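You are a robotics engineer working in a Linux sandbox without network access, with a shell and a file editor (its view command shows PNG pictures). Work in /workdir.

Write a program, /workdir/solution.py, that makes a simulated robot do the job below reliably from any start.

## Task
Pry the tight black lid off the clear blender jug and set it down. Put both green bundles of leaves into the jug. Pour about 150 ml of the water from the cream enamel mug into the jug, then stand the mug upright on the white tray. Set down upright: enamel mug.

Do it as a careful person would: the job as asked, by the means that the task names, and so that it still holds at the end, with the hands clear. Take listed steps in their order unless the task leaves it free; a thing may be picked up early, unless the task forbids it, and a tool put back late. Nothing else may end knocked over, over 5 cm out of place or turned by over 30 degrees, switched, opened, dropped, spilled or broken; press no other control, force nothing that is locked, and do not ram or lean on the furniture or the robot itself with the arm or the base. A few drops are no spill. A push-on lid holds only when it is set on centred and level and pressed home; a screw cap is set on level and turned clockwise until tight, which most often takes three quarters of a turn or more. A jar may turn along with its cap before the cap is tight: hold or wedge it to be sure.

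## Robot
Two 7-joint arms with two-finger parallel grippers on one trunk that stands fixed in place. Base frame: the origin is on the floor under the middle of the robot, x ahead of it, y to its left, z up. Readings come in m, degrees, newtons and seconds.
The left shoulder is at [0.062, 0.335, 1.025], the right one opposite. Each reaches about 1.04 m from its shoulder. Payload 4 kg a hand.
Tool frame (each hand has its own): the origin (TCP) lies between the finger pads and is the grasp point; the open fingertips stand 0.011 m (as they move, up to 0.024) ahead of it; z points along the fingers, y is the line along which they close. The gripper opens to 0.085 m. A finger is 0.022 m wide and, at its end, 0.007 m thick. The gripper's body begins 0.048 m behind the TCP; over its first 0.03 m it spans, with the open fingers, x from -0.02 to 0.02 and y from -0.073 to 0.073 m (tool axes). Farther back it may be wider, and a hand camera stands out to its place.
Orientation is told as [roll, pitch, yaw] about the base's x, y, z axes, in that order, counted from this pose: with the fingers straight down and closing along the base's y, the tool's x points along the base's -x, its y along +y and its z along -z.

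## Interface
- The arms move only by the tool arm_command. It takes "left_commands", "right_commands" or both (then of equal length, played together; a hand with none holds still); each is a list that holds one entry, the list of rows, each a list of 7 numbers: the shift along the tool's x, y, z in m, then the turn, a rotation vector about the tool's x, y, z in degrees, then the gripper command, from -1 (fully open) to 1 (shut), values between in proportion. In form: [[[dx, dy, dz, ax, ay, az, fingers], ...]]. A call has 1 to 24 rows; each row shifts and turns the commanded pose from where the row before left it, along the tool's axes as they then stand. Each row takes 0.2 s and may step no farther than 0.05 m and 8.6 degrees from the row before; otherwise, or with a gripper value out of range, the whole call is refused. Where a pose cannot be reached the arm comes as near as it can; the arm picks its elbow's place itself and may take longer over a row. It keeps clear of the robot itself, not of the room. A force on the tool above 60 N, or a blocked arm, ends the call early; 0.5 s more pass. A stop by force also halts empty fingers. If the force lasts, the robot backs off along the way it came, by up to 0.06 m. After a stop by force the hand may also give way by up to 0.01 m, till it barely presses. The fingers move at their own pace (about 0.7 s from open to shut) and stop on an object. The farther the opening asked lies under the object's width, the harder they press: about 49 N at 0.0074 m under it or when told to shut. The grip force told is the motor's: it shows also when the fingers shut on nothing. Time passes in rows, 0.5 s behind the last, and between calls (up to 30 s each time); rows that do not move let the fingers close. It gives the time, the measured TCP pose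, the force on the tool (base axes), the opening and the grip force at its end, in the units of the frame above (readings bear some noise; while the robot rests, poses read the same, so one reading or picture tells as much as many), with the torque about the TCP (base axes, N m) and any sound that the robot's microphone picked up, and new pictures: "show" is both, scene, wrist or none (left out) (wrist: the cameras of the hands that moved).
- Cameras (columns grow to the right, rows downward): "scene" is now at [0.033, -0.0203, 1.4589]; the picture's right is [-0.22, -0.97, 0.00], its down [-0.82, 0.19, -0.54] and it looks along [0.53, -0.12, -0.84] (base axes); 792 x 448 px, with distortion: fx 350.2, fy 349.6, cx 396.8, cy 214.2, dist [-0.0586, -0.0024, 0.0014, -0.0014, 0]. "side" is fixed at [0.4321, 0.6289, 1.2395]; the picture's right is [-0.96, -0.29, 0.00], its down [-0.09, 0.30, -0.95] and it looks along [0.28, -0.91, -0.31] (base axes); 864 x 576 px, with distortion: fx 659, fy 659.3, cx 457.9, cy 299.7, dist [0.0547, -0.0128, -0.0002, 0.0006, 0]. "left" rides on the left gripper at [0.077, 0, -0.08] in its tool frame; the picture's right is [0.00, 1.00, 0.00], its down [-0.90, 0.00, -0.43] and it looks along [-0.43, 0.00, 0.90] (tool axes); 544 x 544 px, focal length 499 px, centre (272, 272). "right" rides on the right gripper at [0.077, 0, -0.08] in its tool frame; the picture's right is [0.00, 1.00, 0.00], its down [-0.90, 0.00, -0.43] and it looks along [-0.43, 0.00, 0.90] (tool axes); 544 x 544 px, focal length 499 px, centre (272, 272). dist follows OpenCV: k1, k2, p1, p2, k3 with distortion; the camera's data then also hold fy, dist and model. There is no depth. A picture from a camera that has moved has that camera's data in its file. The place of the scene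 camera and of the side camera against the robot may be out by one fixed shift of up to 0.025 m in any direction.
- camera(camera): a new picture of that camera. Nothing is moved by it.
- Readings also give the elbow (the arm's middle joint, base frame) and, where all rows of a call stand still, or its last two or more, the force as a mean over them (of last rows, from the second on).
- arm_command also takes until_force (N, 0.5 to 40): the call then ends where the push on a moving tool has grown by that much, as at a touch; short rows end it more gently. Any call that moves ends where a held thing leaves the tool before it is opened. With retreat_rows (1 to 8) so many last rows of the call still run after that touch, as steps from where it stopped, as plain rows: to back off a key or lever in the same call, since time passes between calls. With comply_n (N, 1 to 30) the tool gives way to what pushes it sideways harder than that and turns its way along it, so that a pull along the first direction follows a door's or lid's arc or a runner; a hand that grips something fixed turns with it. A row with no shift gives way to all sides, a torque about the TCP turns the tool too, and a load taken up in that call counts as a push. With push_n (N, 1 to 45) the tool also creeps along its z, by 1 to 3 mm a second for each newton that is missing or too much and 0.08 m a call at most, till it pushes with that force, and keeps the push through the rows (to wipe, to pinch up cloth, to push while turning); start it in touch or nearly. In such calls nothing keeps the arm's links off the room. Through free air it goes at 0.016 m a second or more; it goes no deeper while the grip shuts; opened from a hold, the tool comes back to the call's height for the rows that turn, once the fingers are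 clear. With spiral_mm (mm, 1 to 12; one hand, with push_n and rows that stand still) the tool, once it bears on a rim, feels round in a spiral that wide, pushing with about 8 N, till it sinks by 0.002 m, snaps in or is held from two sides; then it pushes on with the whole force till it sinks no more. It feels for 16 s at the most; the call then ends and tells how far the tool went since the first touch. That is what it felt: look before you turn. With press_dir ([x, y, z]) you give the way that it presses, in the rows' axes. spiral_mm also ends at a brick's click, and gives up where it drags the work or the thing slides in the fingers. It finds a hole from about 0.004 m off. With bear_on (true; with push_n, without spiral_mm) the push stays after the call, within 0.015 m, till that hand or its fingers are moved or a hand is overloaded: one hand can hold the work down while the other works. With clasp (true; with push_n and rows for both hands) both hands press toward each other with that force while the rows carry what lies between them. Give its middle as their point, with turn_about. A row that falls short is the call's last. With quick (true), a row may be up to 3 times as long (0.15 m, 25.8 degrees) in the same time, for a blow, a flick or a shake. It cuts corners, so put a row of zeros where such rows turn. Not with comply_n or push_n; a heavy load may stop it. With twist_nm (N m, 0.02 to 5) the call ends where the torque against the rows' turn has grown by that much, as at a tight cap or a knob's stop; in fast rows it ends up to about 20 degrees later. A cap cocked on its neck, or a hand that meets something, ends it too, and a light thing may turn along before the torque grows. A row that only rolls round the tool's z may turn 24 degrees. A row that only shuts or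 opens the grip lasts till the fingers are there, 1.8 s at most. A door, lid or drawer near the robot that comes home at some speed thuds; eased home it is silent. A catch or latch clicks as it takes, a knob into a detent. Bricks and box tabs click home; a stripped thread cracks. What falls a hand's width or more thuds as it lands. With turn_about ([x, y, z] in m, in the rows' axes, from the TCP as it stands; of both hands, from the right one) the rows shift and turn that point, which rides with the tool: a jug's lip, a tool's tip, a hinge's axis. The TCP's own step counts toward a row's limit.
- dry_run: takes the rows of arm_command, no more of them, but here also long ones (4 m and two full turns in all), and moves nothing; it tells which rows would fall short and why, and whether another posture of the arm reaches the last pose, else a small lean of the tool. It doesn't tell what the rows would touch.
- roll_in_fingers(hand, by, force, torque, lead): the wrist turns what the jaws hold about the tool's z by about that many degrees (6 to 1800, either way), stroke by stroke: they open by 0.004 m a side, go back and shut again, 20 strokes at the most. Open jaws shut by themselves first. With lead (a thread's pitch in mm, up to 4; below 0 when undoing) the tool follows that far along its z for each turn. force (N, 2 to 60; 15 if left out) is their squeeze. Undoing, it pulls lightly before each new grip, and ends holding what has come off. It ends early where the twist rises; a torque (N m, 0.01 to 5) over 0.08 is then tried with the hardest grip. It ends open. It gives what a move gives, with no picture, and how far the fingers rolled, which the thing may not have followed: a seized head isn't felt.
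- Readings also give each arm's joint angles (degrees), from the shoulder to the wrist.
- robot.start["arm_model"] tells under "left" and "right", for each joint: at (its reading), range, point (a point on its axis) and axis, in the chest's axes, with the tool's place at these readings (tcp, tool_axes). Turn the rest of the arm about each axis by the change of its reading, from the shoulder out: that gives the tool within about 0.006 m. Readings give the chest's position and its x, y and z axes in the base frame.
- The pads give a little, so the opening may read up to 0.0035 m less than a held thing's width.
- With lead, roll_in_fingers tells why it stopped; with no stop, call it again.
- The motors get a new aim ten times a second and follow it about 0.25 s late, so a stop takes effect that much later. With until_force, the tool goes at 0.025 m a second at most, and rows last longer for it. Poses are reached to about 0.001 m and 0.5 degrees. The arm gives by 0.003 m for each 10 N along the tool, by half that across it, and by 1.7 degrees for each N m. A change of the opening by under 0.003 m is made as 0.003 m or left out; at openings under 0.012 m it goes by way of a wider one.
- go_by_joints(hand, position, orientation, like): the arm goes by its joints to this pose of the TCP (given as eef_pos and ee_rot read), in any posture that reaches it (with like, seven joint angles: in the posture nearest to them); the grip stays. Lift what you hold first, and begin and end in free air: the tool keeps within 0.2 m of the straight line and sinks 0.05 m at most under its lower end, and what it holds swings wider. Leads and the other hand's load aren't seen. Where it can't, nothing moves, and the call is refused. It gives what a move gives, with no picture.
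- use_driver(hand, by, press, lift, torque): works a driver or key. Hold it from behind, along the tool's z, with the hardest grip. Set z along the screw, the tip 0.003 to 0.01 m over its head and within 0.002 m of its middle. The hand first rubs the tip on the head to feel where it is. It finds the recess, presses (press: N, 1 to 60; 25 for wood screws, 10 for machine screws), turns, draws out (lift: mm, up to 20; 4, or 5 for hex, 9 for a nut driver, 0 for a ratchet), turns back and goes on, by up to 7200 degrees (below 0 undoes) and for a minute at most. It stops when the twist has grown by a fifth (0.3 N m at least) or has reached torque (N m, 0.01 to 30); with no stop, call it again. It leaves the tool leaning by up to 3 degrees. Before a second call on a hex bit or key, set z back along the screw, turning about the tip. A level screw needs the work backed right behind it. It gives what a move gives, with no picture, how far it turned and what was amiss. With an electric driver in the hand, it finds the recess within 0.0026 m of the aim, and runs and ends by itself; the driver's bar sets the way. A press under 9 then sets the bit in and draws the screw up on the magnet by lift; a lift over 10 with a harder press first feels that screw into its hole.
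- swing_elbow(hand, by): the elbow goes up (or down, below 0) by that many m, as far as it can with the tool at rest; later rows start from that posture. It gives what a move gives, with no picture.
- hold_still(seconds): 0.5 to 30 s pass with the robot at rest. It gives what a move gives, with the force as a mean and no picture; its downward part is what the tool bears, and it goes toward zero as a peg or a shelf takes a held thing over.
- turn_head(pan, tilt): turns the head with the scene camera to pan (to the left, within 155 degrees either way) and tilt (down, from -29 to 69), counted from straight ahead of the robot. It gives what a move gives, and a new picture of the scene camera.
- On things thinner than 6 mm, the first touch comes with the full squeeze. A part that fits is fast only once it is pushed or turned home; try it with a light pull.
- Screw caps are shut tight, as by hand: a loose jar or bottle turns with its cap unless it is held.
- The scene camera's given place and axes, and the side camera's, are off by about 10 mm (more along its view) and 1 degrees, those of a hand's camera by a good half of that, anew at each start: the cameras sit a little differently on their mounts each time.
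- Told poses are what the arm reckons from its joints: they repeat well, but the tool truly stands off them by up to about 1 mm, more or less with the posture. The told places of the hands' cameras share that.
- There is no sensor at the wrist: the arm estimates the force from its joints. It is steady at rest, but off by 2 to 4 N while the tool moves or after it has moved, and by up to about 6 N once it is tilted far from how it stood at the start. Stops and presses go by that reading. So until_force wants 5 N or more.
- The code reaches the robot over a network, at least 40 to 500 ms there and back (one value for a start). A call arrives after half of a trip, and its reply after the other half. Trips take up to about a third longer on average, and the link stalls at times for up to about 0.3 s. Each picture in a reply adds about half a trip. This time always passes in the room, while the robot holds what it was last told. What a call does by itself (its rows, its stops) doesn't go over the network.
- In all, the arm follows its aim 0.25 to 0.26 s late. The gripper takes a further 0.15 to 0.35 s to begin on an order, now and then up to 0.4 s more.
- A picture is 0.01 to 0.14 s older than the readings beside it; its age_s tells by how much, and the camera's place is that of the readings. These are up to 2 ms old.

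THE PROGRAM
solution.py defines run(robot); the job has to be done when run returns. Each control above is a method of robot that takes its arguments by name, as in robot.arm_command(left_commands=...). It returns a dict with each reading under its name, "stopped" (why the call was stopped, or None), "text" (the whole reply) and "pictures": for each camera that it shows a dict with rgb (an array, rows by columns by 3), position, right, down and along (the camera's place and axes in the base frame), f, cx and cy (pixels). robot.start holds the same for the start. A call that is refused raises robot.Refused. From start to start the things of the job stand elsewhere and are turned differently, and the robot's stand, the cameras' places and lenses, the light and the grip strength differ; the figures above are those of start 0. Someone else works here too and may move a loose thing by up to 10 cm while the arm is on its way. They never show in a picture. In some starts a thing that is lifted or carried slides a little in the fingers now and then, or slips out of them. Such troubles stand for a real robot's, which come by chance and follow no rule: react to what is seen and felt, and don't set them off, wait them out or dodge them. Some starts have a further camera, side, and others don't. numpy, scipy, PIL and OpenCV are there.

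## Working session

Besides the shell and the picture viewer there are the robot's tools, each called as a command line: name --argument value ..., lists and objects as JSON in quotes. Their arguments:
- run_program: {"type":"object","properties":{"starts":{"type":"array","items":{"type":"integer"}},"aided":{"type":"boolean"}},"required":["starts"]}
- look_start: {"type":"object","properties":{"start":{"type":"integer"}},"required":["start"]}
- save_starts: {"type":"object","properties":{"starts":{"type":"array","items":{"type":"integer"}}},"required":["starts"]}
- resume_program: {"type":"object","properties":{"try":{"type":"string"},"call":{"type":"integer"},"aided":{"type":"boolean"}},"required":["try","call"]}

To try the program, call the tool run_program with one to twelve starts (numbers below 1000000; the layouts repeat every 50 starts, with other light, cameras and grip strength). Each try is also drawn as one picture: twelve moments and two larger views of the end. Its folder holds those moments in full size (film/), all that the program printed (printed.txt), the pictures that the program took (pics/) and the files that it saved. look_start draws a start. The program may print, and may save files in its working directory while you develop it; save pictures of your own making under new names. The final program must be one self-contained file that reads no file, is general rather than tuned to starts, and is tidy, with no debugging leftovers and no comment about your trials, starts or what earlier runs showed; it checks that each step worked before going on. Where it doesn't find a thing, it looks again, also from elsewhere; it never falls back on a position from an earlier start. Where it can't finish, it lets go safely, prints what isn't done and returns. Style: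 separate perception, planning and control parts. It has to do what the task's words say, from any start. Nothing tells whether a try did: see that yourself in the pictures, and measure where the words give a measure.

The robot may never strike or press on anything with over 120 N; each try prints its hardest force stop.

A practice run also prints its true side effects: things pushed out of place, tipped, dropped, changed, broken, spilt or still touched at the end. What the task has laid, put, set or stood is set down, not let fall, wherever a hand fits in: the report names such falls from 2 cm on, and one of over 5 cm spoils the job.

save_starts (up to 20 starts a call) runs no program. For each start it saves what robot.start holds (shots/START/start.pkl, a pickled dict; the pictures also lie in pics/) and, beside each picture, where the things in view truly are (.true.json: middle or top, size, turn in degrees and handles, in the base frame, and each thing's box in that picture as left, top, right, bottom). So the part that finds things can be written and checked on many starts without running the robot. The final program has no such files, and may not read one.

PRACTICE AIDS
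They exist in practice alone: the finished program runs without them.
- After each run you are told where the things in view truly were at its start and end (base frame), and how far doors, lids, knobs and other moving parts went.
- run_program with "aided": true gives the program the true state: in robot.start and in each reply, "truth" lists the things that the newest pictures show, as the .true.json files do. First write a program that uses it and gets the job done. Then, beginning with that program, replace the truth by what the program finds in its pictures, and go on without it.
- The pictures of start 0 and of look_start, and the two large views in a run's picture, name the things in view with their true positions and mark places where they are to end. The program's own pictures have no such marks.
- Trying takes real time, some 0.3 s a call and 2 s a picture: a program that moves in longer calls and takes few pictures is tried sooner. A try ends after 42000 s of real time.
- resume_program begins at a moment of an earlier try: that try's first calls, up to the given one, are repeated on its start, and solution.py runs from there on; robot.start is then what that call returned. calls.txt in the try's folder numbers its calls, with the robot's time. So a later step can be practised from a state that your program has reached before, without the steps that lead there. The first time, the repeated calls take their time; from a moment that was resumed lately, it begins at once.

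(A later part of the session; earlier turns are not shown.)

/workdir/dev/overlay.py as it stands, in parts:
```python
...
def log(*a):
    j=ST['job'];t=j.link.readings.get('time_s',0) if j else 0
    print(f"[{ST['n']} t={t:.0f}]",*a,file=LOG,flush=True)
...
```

```bash
cd /workdir && cat > dev/lg.sh <<'E'
#!/bin/bash
# usage: lg.sh rundir from to [v]
f=$(ls -d /workdir/runs/$1* | head -1)/log.txt
awk -v a=$2 -v b=$3 '{n=substr($1,2)+0; if(n>=a&&n<=b) print}' $f | { if [ -z "$4" ]; then grep -vE '\] +[lr] [0-9]+ p '; else cat; fi; } | sed -E 's/ +/ /g; s/0\.([0-9])/.\1/g' | cut -c1-${W:-230}
E
chmod +x dev/lg.sh; dev/lg.sh 015 0 300 | head -150
```

```text
[0 t=0] TRUTH blender jug [ .635 -.24 .853 61. 0. ] bundle [ .673 .232 .787 -172. 17. ] bundle [ .678 .172 .783 -164. 35. ] enamel cup [ .582 .41 .805 94. 0. ] draining tray [ .691 .096 .764 -172. 0. ] blender lid [ .623 -.261 .96
[0 t=0] == survey
[3 t=11] travel [right, its resting place] -> plan c=.35 [P(.240,-.900,1.080 x@-72 z@-72/45)] q=[-73. 13. -0. 102. -2. 19. 2.] None cpu .5
[12 t=26] travel [left, its resting place] -> plan c=.34 [P(.240,.900,1.080 x@72 z@72/45)] q=[-73. 13. -0. 102. -2. 19. 2.] None cpu .0
[19 t=32] find_counter_front [view19] -> .496
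[19 t=32] find_oven_side [view19, .496] -> -.484
[19 t=32] find_tray [view19, [.716, .106], [.21, .58]] -> [[ .6685 .082 -83. ], .7242]
[19 t=32] find_box [view19, [.716, .4], [.15, .3]] -> [[.7285 .5435 .6 ], .2126]
[19 t=32] spot_mug [view19, [.716, .106], [.21, .58]] -> [[.576 .386], .706]
[19 t=32] find_lid [view19, [.716 .106 .945], [.21, .58]] -> [[ .6022 -.2688 .945 ], .605]
[22 t=42] travel [right, a place to look from] -> plan c=.63 [P(.448,-.164,1.127 x@-15 z@-15/33)] q=[ 59. -1. 0. 119. 65. 62. -107.] None cpu .7
[23 t=42] find_counter_front [view23] -> .528
[23 t=42] find_oven_side [view23, .528] -> -.468
[24 t=46] travel [left, a place to look from] -> plan c=.18 [P(.575,.502,1.142 x@15 z@15/48)] q=[-21. 4. 0. 99. -7. 36. 10.] None cpu .0
[25 t=46] find_box [view25, [.7285 .5435 .6 ], [.06, .06]] -> [[ .7615 .568 -.3 ], .4556]
[26 t=49] travel [right, a place to look from] -> plan c=.18 [P(.553,-.240,1.123 x@-30 z@-30/64)] q=[ 23. 13. 0. 84. 22. 68. -58.] None cpu .0
[27 t=49] find_lid [view27, [ .6022 -.2688 .945 ], [.12, .12]] -> [[ .6233 -.2596 .945 ], .5154]
[27 t=49] find_handle [JUG, [[view27, [ .6233 -.2596 .76 ]]]] -> [60, .4787]
[28 t=51] TRUTH draining tray [ .691 .096 .768 -172. 0. ]
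[28 t=51] travel [left, a place to look from] -> plan c=.07 [P(.520,.386,1.003 x@0 z@0/64)] q=[-10. 8. 0. 113. -8. 33. 16.] None cpu .0
[29 t=51] TRUTH draining tray [ .691 .096 .764 -172. 0. ] draining tray [ .691 .096 .768 -172. 0. ]
[29 t=51] find_rim [view29, MUG, [.576 .386 .76 ]] -> [[.5844 .3969 .76 ], .8622]
[29 t=51] find_handle [MUG, [[view29, [.5844 .3969 .76 ]]]] -> [94, .5754]
[30 t=55] TRUTH draining tray [ .691 .096 .764 -172. 0. ] draining tray [ .691 .096 .768 -172. 0. ]
[31 t=59] TRUTH draining tray [ .691 .096 .764 -172. 0. ] draining tray [ .691 .096 .768 -172. 0. ]
[32 t=62] TRUTH draining tray [ .691 .096 .764 -172. 0. ] draining tray [ .691 .096 .768 -172. 0. ]
[32 t=62] travel [right, its resting place] -> plan c=.24 [P(.240,-.900,1.080 x@-72 z@-72/45)] q=[-73. 13. -0. 102. -2. 19. 2.] None cpu .7
[33 t=64] TRUTH draining tray [ .691 .096 .764 -172. 0. ] draining tray [ .691 .096 .768 -172. 0. ]
[33 t=64] travel [left, a place to look from] -> plan c=.15 [P(.563,.187,1.152 x@-45 z@-45/54)] q=[ 2. 8. 0. 89. -29. 58. 53.] None cpu .0
[34 t=64] TRUTH draining tray [ .691 .096 .764 -172. 0. ] draining tray [ .691 .096 .768 -172. 0. ]
[34 t=64] find_tray [view34, [.6685 .082 .764 ], [.12, .12]] -> [[ .693 .0925 -81.9 ], .7256]
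[35 t=68] TRUTH draining tray [ .691 .096 .764 -172. 0. ]
[36 t=70] travel [left, its resting place] -> plan c=.20 [P(.240,.900,1.080 x@72 z@72/45)] q=[-73. 13. -0. 102. -2. 19. 2.] None cpu .0
[37 t=71] find_bundles [view37, [.748 .082 .785], [.21, .58]] -> [[ .653 .158 15. ], [.65 .219 6. ]]
[39 t=77] TRUTH draining tray [ .691 .096 .768 -172. 0. ]
[39 t=77] travel [left, a place to look from] -> plan c=.10 [P(.594,.204,.978 x@-15 z@-15/64)] q=[ 12. 20. -0. 102. -2. 32. 4.] None cpu .0
[40 t=77] TRUTH draining tray [ .691 .096 .764 -172. 0. ] draining tray [ .691 .096 .768 -172. 0. ]
[40 t=77] find_bundles [view40, [.6515 .1885 .785 ], [.2, .2]] -> [[ .6805 .1735 12. ], [.6755 .2325 7. ]]
[40 t=77] == pry_lid
[41 t=81] TRUTH draining tray [ .691 .096 .764 -172. 0. ] draining tray [ .691 .096 .768 -172. 0. ]
[42 t=83] TRUTH draining tray [ .691 .096 .764 -172. 0. ] draining tray [ .691 .096 .768 -172. 0. ]
[43 t=85] TRUTH draining tray [ .691 .096 .764 -172. 0. ] draining tray [ .691 .096 .768 -172. 0. ]
[43 t=85] travel [right, a place to look from] -> plan c=.16 [P(.568,-.274,1.123 x@15 z@15/64)] q=[ 3. 9. 0. 89. -7. 57. 15.] None cpu .7
[44 t=85] TRUTH draining tray [ .691 .096 .764 -172. 0. ] draining tray [ .691 .096 .768 -172. 0. ]
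[44 t=85] find_lid [view44, [ .6233 -.2596 .945 ], [.12, .12]] -> [[ .6226 -.2592 .945 ], .514]
[44 t=85] find_handle [JUG, [[view44, [ .6226 -.2592 .76 ]]]] -> [60, .3573]
[44 t=85] workable [P(.591,-.225,.760 x@120 z@0/-90)] -> plan c=.41 [P(.570,.313,.835 x@80 z@80/15), P(.584,.394,.813 x@80 z@80/15)] q=[ 49. 70. 26. 81. 43. 74. -140.] None cpu 1.6
[45 t=90] TRUTH draining tray [ .691 .096 .764 -172. 0. ]
[46 t=93] travel [left, its resting place] -> plan c=.10 [P(.240,.900,1.080 x@72 z@72/45)] q=[-73. 13. -0. 102. -2. 19. 2.] None cpu .0
[46 t=93] == carry_jug
[47 t=95] travel [right, the jug] -> plan c=.11 [P(.585,-.269,1.047 x@15 z@15/62), P(.617,-.261,.986 x@15 z@15/62), P(.617,-.261,.994 x@15 z@15/62), P(.603,-.246,.994 x@45 z@45/62), P(.590,-.230,.994 x@75 z@75/62), P(.590,-.230,.9
[49 t=96] find_lid [view49, [ .6226 -.2592 .945 ], [.03, .03]] -> [[ .6222 -.2589 .945 ], .4301]
[52 t=102] TRUTH draining tray [ .691 .096 .768 -172. 0. ]
[53 t=103] TRUTH draining tray [ .691 .096 .764 -172. 0. ] draining tray [ .691 .096 .768 -172. 0. ]
[54 t=104] TRUTH blender jug [ .634 -.24 .86 61. 0. ] draining tray [ .691 .096 .764 -172. 0. ] blender lid [ .623 -.26 .971 61. 0. ] draining tray [ .691 .096 .768 -172. 0. ]
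[55 t=106] TRUTH blender jug [ .607 -.22 .861 91. 0. ] draining tray [ .691 .096 .764 -172. 0. ] blender lid [ .607 -.243 .972 91. 0. ] draining tray [ .691 .096 .768 -172. 0. ]
[56 t=109] TRUTH blender jug [ .58 -.205 .86 121. 0. ] draining tray [ .691 .096 .764 -172. 0. ] blender lid [ .591 -.225 .971 121. 0. ] draining tray [ .691 .096 .768 -172. 0. ]
[57 t=111] TRUTH blender jug [ .581 -.205 .853 121. 0. ] draining tray [ .691 .096 .764 -172. 0. ] blender lid [ .592 -.225 .964 121. 0. ] draining tray [ .691 .096 .768 -172. 0. ]
[58 t=112] TRUTH draining tray [ .691 .096 .764 -172. 0. ] draining tray [ .691 .096 .768 -172. 0. ]
[59 t=114] TRUTH draining tray [ .691 .096 .764 -172. 0. ]
[61 t=118] travel [right, a place to look from] -> plan c=.09 [P(.563,-.274,1.123 x@60 z@60/64)] q=[ -8. 17. 0. 78. -25. 76. 73.] None cpu .0
[62 t=118] find_lid [view62, [ .5917 -.2245 .945 ], [.12, .12]] -> [[ .592 -.224 .945], .5272]
[62 t=118] find_handle [JUG, [[view62, [ .592 -.224 .76 ]]]] -> [118, .07451]
[65 t=131] travel [right, a place to look from] -> plan c=1.04 [P(.421,-.125,1.059 x@-30 z@-30/28)] q=[ 70. 19. 0. 115. 63. 77. -133.] None cpu .0
[66 t=131] find_handle [JUG, [[view62, [ .592 -.224 .76 ]], [view66, [ .592 -.224 .76 ]]]] -> [118, .9492]
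[69 t=141] travel [right, its resting place] -> plan c=.40 [P(.240,-.900,1.080 x@-72 z@-72/45)] q=[-73. 13. -0. 102. -2. 19. 2.] None cpu .8
[73 t=150] TRUTH draining tray [ .691 .096 .768 -172. 0. ]
[73 t=150] travel [left, the jug's handle] -> plan c=.40 [P(.531,-.069,.877 x@-77 z@-77/20), P(.546,-.133,.853 x@-77 z@-77/20)] q=[ 16. 52. 0. 111. 68. -63. -17.] cpu .2
[74 t=152] TRUTH draining tray [ .691 .096 .764 -172. 0. ] draining tray [ .691 .096 .768 -172. 0. ]
[75 t=155] TRUTH draining tray [ .691 .096 .764 -172. 0. ] draining tray [ .691 .096 .768 -172. 0. ]
[76 t=158] TRUTH draining tray [ .691 .096 .764 -172. 0. ] draining tray [ .691 .096 .768 -172. 0. ]
[76 t=158] travel [right, the lid] -> plan c=.12 [P(.555,-.234,1.047 x@15 z@15/62), P(.587,-.225,.986 x@15 z@15/62), P(.587,-.225,1.036 x@15 z@15/62)] q=[ 9. 9. 0. 103. -4. 40. 8.] None cpu .8
[77 t=158] TRUTH draining tray [ .691 .096 .764 -172. 0. ] draining tray [ .691 .096 .768 -172. 0. ]
[77 t=158] find_lid [view77, [ .592 -.224 .945], [.03, .03]] -> [[ .5925 -.2236 .945 ], .4385]
[78 t=161] TRUTH draining tray [ .691 .096 .764 -172. 0. ] draining tray [ .691 .096 .768 -172. 0. ]
[79 t=163] TRUTH draining tray [ .691 .096 .764 -172. 0. ] blender lid [ .595 -.225 .964 119. 0. ] draining tray [ .691 .096 .768 -172. 0. ]
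[80 t=163] TRUTH draining tray [ .691 .096 .764 -172. 0. ] draining tray [ .691 .096 .768 -172. 0. ]
[80 t=163] find_lid [view80, [ .592 -.224 .945], [.03, .03]] -> [[ .5945 -.2234 .945 ], .4627]
[81 t=164] TRUTH draining tray [ .691 .096 .764 -172. 0. ] draining tray [ .691 .096 .768 -172. 0. ]
[82 t=167] TRUTH draining tray [ .691 .096 .764 -172. 0. ] draining tray [ .691 .096 .768 -172. 0. ]
[83 t=169] TRUTH draining tray [ .691 .096 .764 -172. 0. ] draining tray [ .691 .096 .768 -172. 0. ]
[84 t=170] TRUTH draining tray [ .691 .096 .764 -172. 0. ] draining tray [ .691 .096 .768 -172. 0. ]
[85 t=172] TRUTH blender jug [ .584 -.205 .855 119. 1. ] draining tray [ .691 .096 .764 -172. 0. ] draining tray [ .691 .096 .768 -172. 0. ]
[86 t=173] TRUTH draining tray [ .691 .096 .764 -172. 0. ] blender lid [ .598 -.225 .972 119. 1. ] draining tray [ .691 .096 .768 -172. 0. ]
[87 t=174] TRUTH draining tray [ .691 .096 .764 -172. 0. ] blender lid [ .596 -.224 .994 119. 0. ] draining tray [ .691 .096 .768 -172. 0. ]
[88 t=175] TRUTH draining tray [ .691 .096 .764 -172. 0. ] draining tray [ .691 .096 .768 -172. 0. ]
[89 t=177] TRUTH draining tray [ .691 .096 .764 -172. 0. ] draining tray [ .691 .096 .768 -172. 0. ]
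[89 t=177] == set_lid_down
[89 t=177] reach a place for the lid plan c=.59 [P(.589,-.225,1.016 x@15 z@15/62), P(.589,-.225,1.016 x@15 z@15/62), P(.774,-.294,1.016 x@15 z@15/62), P(.774,-.294,.813 x@15 z@15/62), P(.742,-.302,.875 x@15 z@15/62)] q=[ 9. 16. -1
[90 t=183] TRUTH blender jug [ .616 -.262 .853 121. 0. ] draining tray [ .691 .096 .764 -172. 0. ] blender lid [ .781 -.294 .864 120. 1. ] draining tray [ .691 .096 .768 -172. 0. ]
[91 t=185] TRUTH blender jug [ .606 -.261 .853 115. 0. ] draining tray [ .691 .096 .764 -172. 0. ] blender lid [ .78 -.293 .791 120. 1. ] draining tray [ .691 .096 .768 -172. 0. ]
[92 t=186] TRUTH blender jug [ .603 -.261 .853 113. 0. ] draining tray [ .691 .096 .764 -172. 0. ] blender lid [ .78 -.293 .785 120. 1. ] draining tray [ .691 .096 .768 -172. 0. ]
[93 t=188] TRUTH draining tray [ .691 .096 .764 -172. 0. ] blender lid [ .781 -.293 .778 120. 0. ] draining tray [ .691 .096 .768 -172. 0. ]
[94 t=190] TRUTH draining tray [ .691 .096 .764 -172. 0. ] draining tray [ .691 .096 .768 -172. 0. ]
[95 t=192] TRUTH blender jug [ .594 -.262 .854 100. 4. ] draining tray [ .691 .096 .764 -172. 0. ] draining tray [ .691 .096 .768 -172. 0. ]
[96 t=192] TRUTH draining tray [ .691 .096 .764 -172. 0. ] draining tray [ .691 .096 .768 -172. 0. ]
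[96 t=192] find_lid [view96, [ .779 -.292 .76 ], [.03, .03]] -> [[ .78 -.2911 .76 ], .5754]
[97 t=193] TRUTH draining tray [ .691 .096 .764 -172. 0. ] draining tray [ .691 .096 .768 -172. 0. ]
[98 t=197] TRUTH blender jug [ .599 -.267 .853 100. 0. ] draining tray [ .691 .096 .764 -172. 0. ] draining tray [ .691 .096 .768 -172. 0. ]
[99 t=199] TRUTH draining tray [ .691 .096 .764 -172. 0. ] draining tray [ .691 .096 .768 -172. 0. ]
[100 t=201] TRUTH draining tray [ .691 .096 .764 -172. 0. ] draining tray [ .691 .096 .768 -172. 0. ]
[100 t=201] travel [right, a place to look from] -> plan c=.13 [P(.554,-.264,1.123 x@45 z@45/64)] q=[ -4. 12. 0. 85. -22. 67. 55.] None cpu .7
[101 t=201] TRUTH draining tray [ .691 .096 .764 -172. 0. ] draining tray [ .691 .096 .768 -172. 0. ]
[101 t=201] find_rim [view101, JUG, [ .5945 -.2234 .76 ]] -> [[ .6057 -.2873 .76 ], .2589]
[101 t=201] find_handle [JUG, [[view101, [ .6057 -.2873 .76 ]]]] -> [103, .6087]
[101 t=201] == load_bundle
[102 t=205] TRUTH draining tray [ .691 .096 .764 -172. 0. ] draining tray [ .691 .096 .768 -172. 0. ]
[103 t=208] TRUTH draining tray [ .691 .096 .764 -172. 0. ] draining tray [ .691 .096 .768 -172. 0. ]
[103 t=208] travel [right, a place to look from] -> plan c=.28 [P(.456,-.437,1.097 x@45 z@45/24)] q=[-58. 18. 0. 113. -64. 84. 132.] None cpu .0
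[104 t=208] TRUTH draining tray [ .691 .096 .764 -172. 0. ] draining tray [ .691 .096 .768 -172. 0. ]
[104 t=208] find_rim [view104, JUG, [ .6057 -.2873 .76 ]] -> [[ .6047 -.2891 .76 ], .2522]
[104 t=208] == take_bundle
[105 t=210] TRUTH draining tray [ .691 .096 .764 -172. 0. ] draining tray [ .691 .096 .768 -172. 0. ]
[106 t=213] TRUTH draining tray [ .691 .096 .764 -172. 0. ] draining tray [ .691 .096 .768 -172. 0. ]
[107 t=216] TRUTH draining tray [ .691 .096 .764 -172. 0. ] draining tray [ .691 .096 .768 -172. 0. ]
[107 t=216] travel [left, a place to look from] -> plan c=.21 [P(.619,.203,.978 x@0 z@0/64)] q=[ 16. 23. -0. 97. 13. 35. -26.] None cpu .0
[108 t=216] TRUTH draining tray [ .691 .096 .764 -172. 0. ] draining tray [ .691 .096 .768 -172. 0. ]
[108 t=216] find_bundles [view108, [.678 .203 .785], [.2, .2]] -> [[ .681 .174 13. ], [.675 .235 5. ]]
[109 t=218] TRUTH draining tray [ .691 .096 .764 -172. 0. ] draining tray [ .691 .096 .768 -172. 0. ]
[110 t=222] TRUTH draining tray [ .691 .096 .764 -172. 0. ] draining tray [ .691 .096 .768 -172. 0. ]
[111 t=225] TRUTH draining tray [ .691 .096 .764 -172. 0. ] draining tray [ .691 .096 .768 -172. 0. ]
[111 t=225] travel [left, a bundle] -> plan c=1.22 [P(.598,.155,.877 x@13 z@13/48), P(.628,.162,.793 x@13 z@13/48)] q=[ 33. 34. 0. 114. 90. 29. -127.] [P(.681,.174,.785 x@13 z@0/-90), P(.035,.000,.043 x@-0 z@-0/48)] cpu .2
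[112 t=225] TRUTH draining tray [ .691 .096 .764 -172. 0. ] draining tray [ .691 .096 .768 -172. 0. ]
[112 t=225] find_bundles [view112, [.681 .174 .785], [.15, .15]] -> [[ .68 .173 13. ], [.677 .238 3. ]]
[113 t=230] TRUTH draining tray [ .691 .096 .764 -172. 0. ] draining tray [ .691 .096 .768 -172. 0. ]
[114 t=231] TRUTH draining tray [ .691 .096 .764 -172. 0. ] draining tray [ .691 .096 .768 -172. 0. ]
[115 t=232] TRUTH draining tray [ .691 .096 .764 -172. 0. ] draining tray [ .691 .096 .768 -172. 0. ]
[116 t=234] TRUTH draining tray [ .691 .096 .764 -172. 0. ] draining tray [ .691 .096 .768 -172. 0. ]
[117 t=235] TRUTH draining tray [ .691 .096 .764 -172. 0. ] draining tray [ .691 .096 .768 -172. 0. ]
[118 t=236] TRUTH draining tray [ .691 .096 .764 -172. 0. ] draining tray [ .691 .096 .768 -172. 0. ]
[119 t=237] TRUTH draining tray [ .691 .096 .764 -172. 0. ] draining tray [ .691 .096 .768 -172. 0. ]
[120 t=239] TRUTH draining tray [ .691 .096 .764 -172. 0. ] draining tray [ .691 .096 .768 -172. 0. ]
[121 t=242] TRUTH bundle [ .649 .167 .906 -165. 35. ] draining tray [ .691 .096 .764 -172. 0. ] draining tray [ .691 .096 .768 -172. 0. ]
[122 t=249] TRUTH bundle [ .668 -.141 1.092 -130. 95. ] draining tray [ .691 .096 .764 -172. 0. ]
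[123 t=252] TRUTH bundle [ .615 -.276 1.155 -152. 94. ]
[124 t=254] TRUTH bundle [ .608 -.298 1.043 -51. 81. ]
[124 t=254] travel [left, the jug's mouth] -> plan c=1.61 [P(.606,-.291,1.095 x@120 z@-60/46), P(.612,-.301,.945 x@120 z@-60/46)] q=[ 55. 47. 30. 45. -44. 53. -147.] -60 cpu .9
[125 t=254] find_rim [view125, JUG, [ .6047 -.2891 .76 ]] -> [[ .6032 -.2907 .76 ], .251]
[126 t=260] TRUTH bundle [ .611 -.308 .925 -50. 81. ]
[127 t=262] TRUTH bundle [ .612 -.31 .892 -50. 81. ]
[128 t=263] TRUTH bundle [ .609 -.316 .854 -24. 74. ]
[130 t=268] == load_bundle
[131 t=268] travel [right, a place to look from] -> plan c=.07 [P(.455,-.439,1.097 x@45 z@45/24)] q=[-58. 18. 0. 113. -64. 84. 132.] None cpu .0
[132 t=268] find_rim [view132, JUG, [ .6047 -.2891 .76 ]] -> [[ .6039 -.2898 .76 ], .2487]
[135 t=276] travel [right, a place to look from] -> plan c=.39 [P(.590,-.344,1.123 x@75 z@75/64)] q=[-17. 29. 0. 60. -27. 92. 91.] None cpu .7
[136 t=276] find_rim [view136, JUG, [ .6047 -.2891 .76 ]] -> [[ .6046 -.2909 .76 ], .2372]
[137 t=280] TRUTH draining tray [ .691 .096 .768 -172. 0. ]
[138 t=283] TRUTH draining tray [ .691 .096 .764 -172. 0. ]
[139 t=287] travel [left, its resting place] -> plan c=.45 [P(.240,.900,1.080 x@72 z@72/45)] q=[-73. 13. -0. 102. -2. 19. 2.] None cpu .0
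[142 t=296] travel [right, its resting place] -> plan c=.29 [P(.240,-.900,1.080 x@-72 z@-72/45)] q=[-73. 13. -0. 102. -2. 19. 2.] None cpu .8
```

View /workdir/runs/015_start9/film.png

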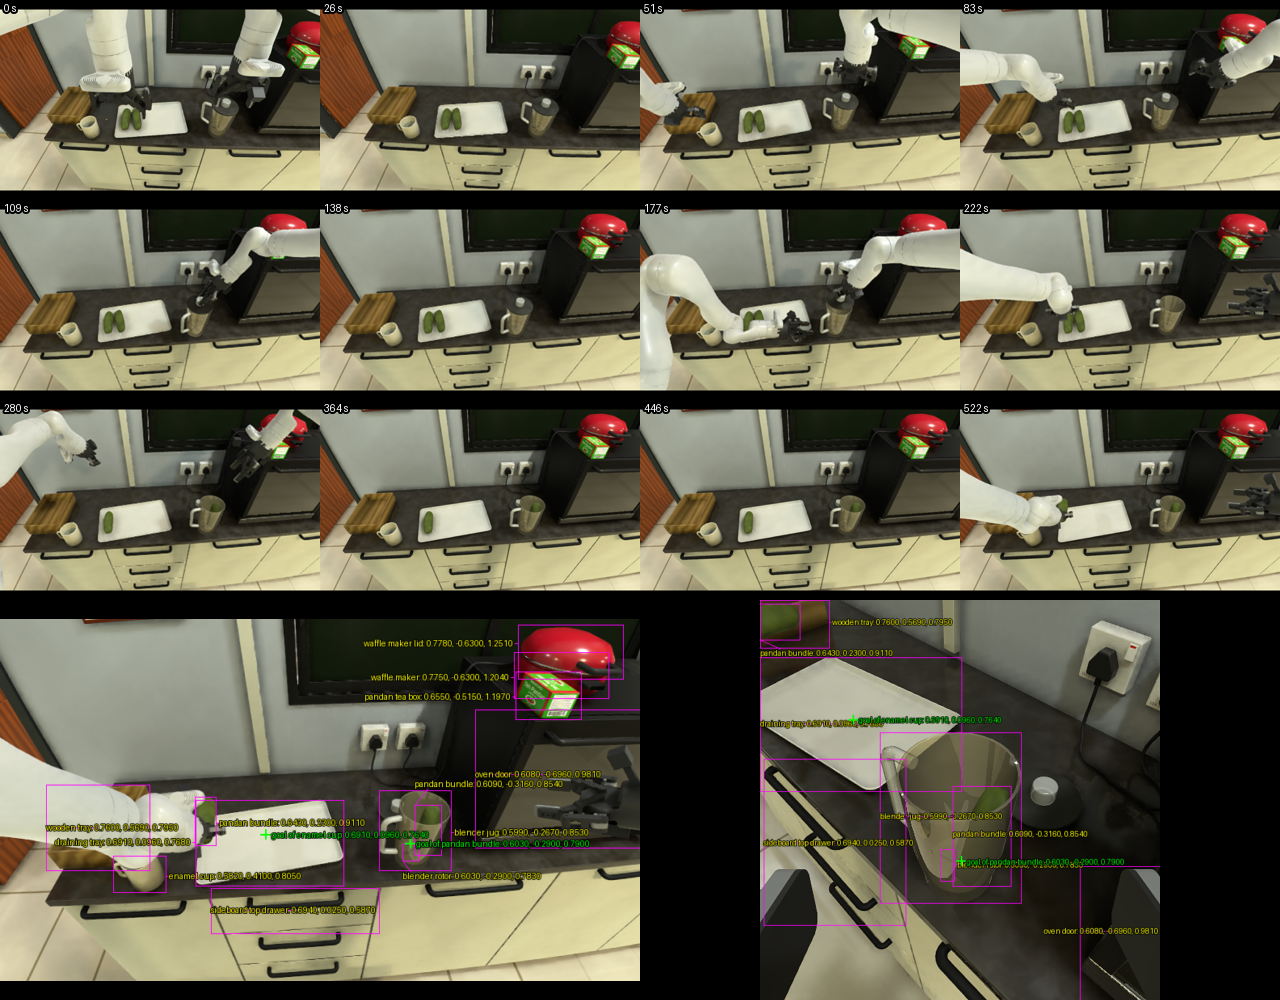

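```bash
cd /workdir && ls -la . src dev runs | head -100 && wc -l src/*.py && cat src/a_head.py src/b_geom.py
```

```text
.:
total 136
drwxr-xr-x  9 agent agent  4096 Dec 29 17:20 .
drwxr-xr-x 22 root  root   4096 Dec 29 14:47 ..
drwxr-xr-x  2 agent agent  4096 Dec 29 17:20 __pycache__
-rwxr-xr-x  1 agent agent   119 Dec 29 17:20 build.sh
drwxr-xr-x  2 agent agent  4096 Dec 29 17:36 dev
drwxr-xr-x  2 agent agent  4096 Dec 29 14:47 pics
drwxr-xr-x 30 agent agent  4096 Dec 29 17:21 runs
drwxr-xr-x 32 agent agent  4096 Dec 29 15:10 shots
-rw-r--r--  1 agent agent 95132 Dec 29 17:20 solution.py
drwxr-xr-x  2 agent agent  4096 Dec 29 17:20 src
drwxr-xr-x  3 agent agent  4096 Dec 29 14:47 start0

dev:
total 924
drwxr-xr-x 2 agent agent   4096 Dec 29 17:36 .
drwxr-xr-x 9 agent agent   4096 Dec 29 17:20 ..
-rw-r--r-- 1 agent agent 280894 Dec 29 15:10 c.jpg
-rw-r--r-- 1 agent agent   3549 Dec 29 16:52 collect.py
-rw-r--r-- 1 agent agent    593 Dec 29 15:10 crop.py
-rw-r--r-- 1 agent agent   1635 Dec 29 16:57 ds.py
-rw-r--r-- 1 agent agent   1297 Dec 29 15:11 e1.py
-rw-r--r-- 1 agent agent   1429 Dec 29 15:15 e2.py
-rw-r--r-- 1 agent agent    881 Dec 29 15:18 e3.py
-rw-r--r-- 1 agent agent   1092 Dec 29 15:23 e4.py
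-rw-r--r-- 1 agent agent   1131 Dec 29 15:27 e5.py
-rw-r--r-- 1 agent agent   1980 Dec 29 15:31 e6.py
-rw-r--r-- 1 agent agent   1635 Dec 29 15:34 e7.py
-rw-r--r-- 1 agent agent   2168 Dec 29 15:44 e8.py
-rw-r--r-- 1 agent agent   3054 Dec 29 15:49 e9.py
-rw-r--r-- 1 agent agent    913 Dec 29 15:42 fitpol.py
-rwxr-xr-x 1 agent agent    291 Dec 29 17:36 lg.sh
-rw-r--r-- 1 agent agent 218335 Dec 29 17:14 m1.jpg
-rw-r--r-- 1 agent agent 344569 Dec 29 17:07 m2.jpg
-rw-r--r-- 1 agent agent    864 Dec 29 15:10 mont.py
-rw-r--r-- 1 agent agent   4500 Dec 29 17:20 overlay.py
-rw-r--r-- 1 agent agent    564 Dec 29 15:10 summ.py
-rw-r--r-- 1 agent agent   2004 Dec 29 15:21 top.py
-rw-r--r-- 1 agent agent   4573 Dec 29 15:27 xlib.py

runs:
total 120
drwxr-xr-x 30 agent agent 4096 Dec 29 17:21 .
drwxr-xr-x  9 agent agent 4096 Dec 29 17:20 ..
drwxr-xr-x  4 agent agent 4096 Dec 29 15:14 003_start1
drwxr-xr-x  4 agent agent 4096 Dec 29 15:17 004_start9
drwxr-xr-x  4 agent agent 4096 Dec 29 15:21 005_start9
drwxr-xr-x  4 agent agent 4096 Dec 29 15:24 006_start26
drwxr-xr-x  4 agent agent 4096 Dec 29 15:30 007_start9
drwxr-xr-x  4 agent agent 4096 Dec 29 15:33 008_start9
drwxr-xr-x  4 agent agent 4096 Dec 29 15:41 009_start2
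drwxr-xr-x  4 agent agent 4096 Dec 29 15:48 010_start9
drwxr-xr-x  4 agent agent 4096 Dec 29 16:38 011_start9
drwxr-xr-x  4 agent agent 4096 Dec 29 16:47 012_start16
drwxr-xr-x  4 agent agent 4096 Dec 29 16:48 012_start2
drwxr-xr-x  4 agent agent 4096 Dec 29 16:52 013_start0
drwxr-xr-x  4 agent agent 4096 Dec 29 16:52 013_start4
drwxr-xr-x  4 agent agent 4096 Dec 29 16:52 013_start7
drwxr-xr-x  4 agent agent 4096 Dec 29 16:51 013_start8
drwxr-xr-x  4 agent agent 4096 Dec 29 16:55 014_start106
drwxr-xr-x  4 agent agent 4096 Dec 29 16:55 014_start163
drwxr-xr-x  4 agent agent 4096 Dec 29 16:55 014_start214
drwxr-xr-x  4 agent agent 4096 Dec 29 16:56 014_start267
drwxr-xr-x  4 agent agent 4096 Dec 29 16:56 014_start319
drwxr-xr-x  4 agent agent 4096 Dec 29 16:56 014_start372
drwxr-xr-x  4 agent agent 4096 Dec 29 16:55 014_start423
drwxr-xr-x  4 agent agent 4096 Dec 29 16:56 014_start474
drwxr-xr-x  4 agent agent 4096 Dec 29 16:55 014_start51
drwxr-xr-x  4 agent agent 4096 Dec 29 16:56 014_start527
drwxr-xr-x  4 agent agent 4096 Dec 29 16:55 014_start579
drwxr-xr-x  4 agent agent 4096 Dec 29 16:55 014_start8
drwxr-xr-x  4 agent agent 4096 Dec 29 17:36 015_start9

src:
total 112
drwxr-xr-x 2 agent agent  4096 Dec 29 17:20 .
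drwxr-xr-x 9 agent agent  4096 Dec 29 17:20 ..
-rw-r--r-- 1 agent agent  2345 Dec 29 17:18 a_head.py
-rw-r--r-- 1 agent agent  3129 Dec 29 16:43 b_geom.py
-rw-r--r-- 1 agent agent 17834 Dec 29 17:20 c_perc.py
-rw-r--r-- 1 agent agent 14209 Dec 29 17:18 d_plan.py
-rw-r--r-- 1 agent agent 19457 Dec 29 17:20 e_task.py
-rw-r--r-- 1 agent agent  7145 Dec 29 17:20 f_ctrl.py
-rw-r--r-- 1 agent agent  8920 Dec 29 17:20 g_base.py
-rw-r--r-- 1 agent agent 17593 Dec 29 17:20 h_job.py
   69 src/a_head.py
   94 src/b_geom.py
  357 src/c_perc.py
  296 src/d_plan.py
  375 src/e_task.py
  170 src/f_ctrl.py
  182 src/g_base.py
  372 src/h_job.py
 1915 total
"""Pry the lid off a blender jug, put two bundles of leaves in, pour in 150 ml of water
and stand the mug on the tray.

Parts, in order: dimensions, geometry, perception, planning, control, the job.
Lengths are in metres and angles in degrees. A pose is a 4 x 4 matrix in the base frame.
"""
import itertools
from dataclasses import dataclass, field, replace

import cv2
import numpy as np
from scipy import ndimage
from scipy.optimize import brentq, least_squares
from scipy.spatial import cKDTree
from scipy.spatial.transform import Rotation

# ======================================================================================
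# Dimensions
# ======================================================================================


@dataclass(frozen=True)
class Vessel:
    """A round vessel. Its frame is at its foot, with x toward the handle."""
    foot_r: float
    rim_r: float
    height: float
    handle_r: float            # from the axis to the middle of the handle's upright bar
    handle_z: tuple            # heights of the handle's lower and upper bar
    bar_r: float
    wall: float = 0.003

    @property
    def bars(self):
        low, high = self.handle_z
        corners = np.array([(self.foot_r, 0, low), (self.handle_r, 0, low),
                            (self.handle_r, 0, high), (self.rim_r + 0.008, 0, high)])
        return list(zip(corners, corners[1:]))


JUG = Vessel(0.043, 0.056, 0.185, 0.093, (0.048, 0.162), 0.0075)
MUG = Vessel(0.038, 0.040, 0.090, 0.063, (0.022, 0.073), 0.005)
JUG_FLOOR = 0.022              # with the blades
MUG_FLOOR = 0.003
WATER_ML = 150.0

LID_R, LID_PLATE, LID_HEIGHT = 0.061, 0.012, 0.036
KNOB_R, KNOB_TOP_R = 0.0195, 0.018
BUNDLE_LENGTH, BUNDLE_R = 0.15, 0.021

COUNTER_Z, COUNTER_DEPTH = 0.76, 0.47
OVEN_FRONT, OVEN_BACK = 0.08, 0.44             # behind the counter's front edge
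TRAY_HALF, TRAY_FLOOR_Z, TRAY_RIM_Z = np.array([0.19, 0.12]), 0.764, 0.776
BOX_HALF, BOX_TOP_Z = np.array([0.13, 0.09]), 0.83

FULL_OPENING = 0.085
PAD_CORNERS = ((-0.007, 0.0), (0.009, 0.0))    # (x, z from the tip) of its innermost and top points
PAD_EDGE_X = -0.011
CAMERA_PLACE, CAMERA_DIP = np.array([0.077, 0.0, -0.08]), 25.5
UP = np.array([0.0, 0.0, 1.0])


class Failed(Exception):
    """A step could not be done."""


class Slipped(Failed):
    """A held thing left the fingers."""


# ======================================================================================
# Geometry
# ======================================================================================

def unit(vector):
    vector = np.asarray(vector, float)
    return vector / np.maximum(np.linalg.norm(vector, axis=-1, keepdims=True), 1e-12)


def wrap(angle):
    return (angle + 180.0) % 360.0 - 180.0


def heading(azimuth, dip=0.0):
    """Unit vector at this azimuth, dipping below the horizon by dip."""
    azimuth, dip = np.radians(azimuth), np.radians(dip)
    return np.array([np.cos(azimuth) * np.cos(dip), np.sin(azimuth) * np.cos(dip), -np.sin(dip)])


def azimuth_of(vector):
    return float(np.degrees(np.arctan2(vector[1], vector[0])))


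def at_height(point, z):
    return np.array([point[0], point[1], z])


def distance_2d(a, b):
    return float(np.hypot(a[0] - b[0], a[1] - b[1]))


def turn(axis, angle):
    return Rotation.from_rotvec(unit(axis) * np.radians(angle)).as_matrix()


def make_pose(position, axes=np.eye(3)):
    pose = np.eye(4)
    pose[:3, :3], pose[:3, 3] = axes, position
    return pose


def standing_pose(foot, yaw):
    return make_pose(foot, turn(UP, yaw))


def tool_axes(azimuth, dip):
    """Fingers along heading(azimuth, dip), closing horizontally, the camera on top."""
    along, closing = heading(azimuth, dip), heading(azimuth - 90)
    return np.column_stack([np.cross(closing, along), closing, along])


def shifted(pose, offset):
    return make_pose(pose[:3, 3] + offset, pose[:3, :3])


def backed_off(pose, distance):
    return shifted(pose, -distance * pose[:3, 2])


def transform(pose, points):
    """Points (n, 3) carried by one pose or by an array of poses."""
    return points @ np.swapaxes(pose[..., :3, :3], -1, -2) + pose[..., None, :3, 3]


def turn_between(a, b):
    """Rotation vectors in radians, in base axes, that take poses a to poses b."""
    change = b[..., :3, :3] @ np.swapaxes(a[..., :3, :3], -1, -2)
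    vectors = Rotation.from_matrix(change.reshape(-1, 3, 3)).as_rotvec()
    return vectors.reshape(change.shape[:-1])


def separation(a, b):
    """Distance and angle between poses."""
    return (np.linalg.norm(b[..., :3, 3] - a[..., :3, 3], axis=-1),
            np.degrees(np.linalg.norm(turn_between(a, b), axis=-1)))


def densify(keys, step, turn_step):
    """Evenly spaced poses along paths given by their key poses (..., keys, 4, 4)."""
    poses = [keys[..., 0, :, :]]
    for index in range(1, keys.shape[-3]):
        a, b = keys[..., index - 1, :, :], keys[..., index, :, :]
        distance, angle = separation(a, b)
        count = int(np.ceil(max(np.max(distance) / step, np.max(angle) / turn_step, 1e-6)))
        rotation = Rotation.from_rotvec(turn_between(a, b).reshape(-1, 3) / count).as_matrix()
        rotation = rotation.reshape(a.shape[:-2] + (3, 3))
        for _ in range(count):
            pose = poses[-1].copy()
            pose[..., :3, :3] = rotation @ pose[..., :3, :3]
            pose[..., :3, 3] += (b[..., :3, 3] - a[..., :3, 3]) / count
            poses.append(pose)
    return np.stack(poses, axis=-3)
```

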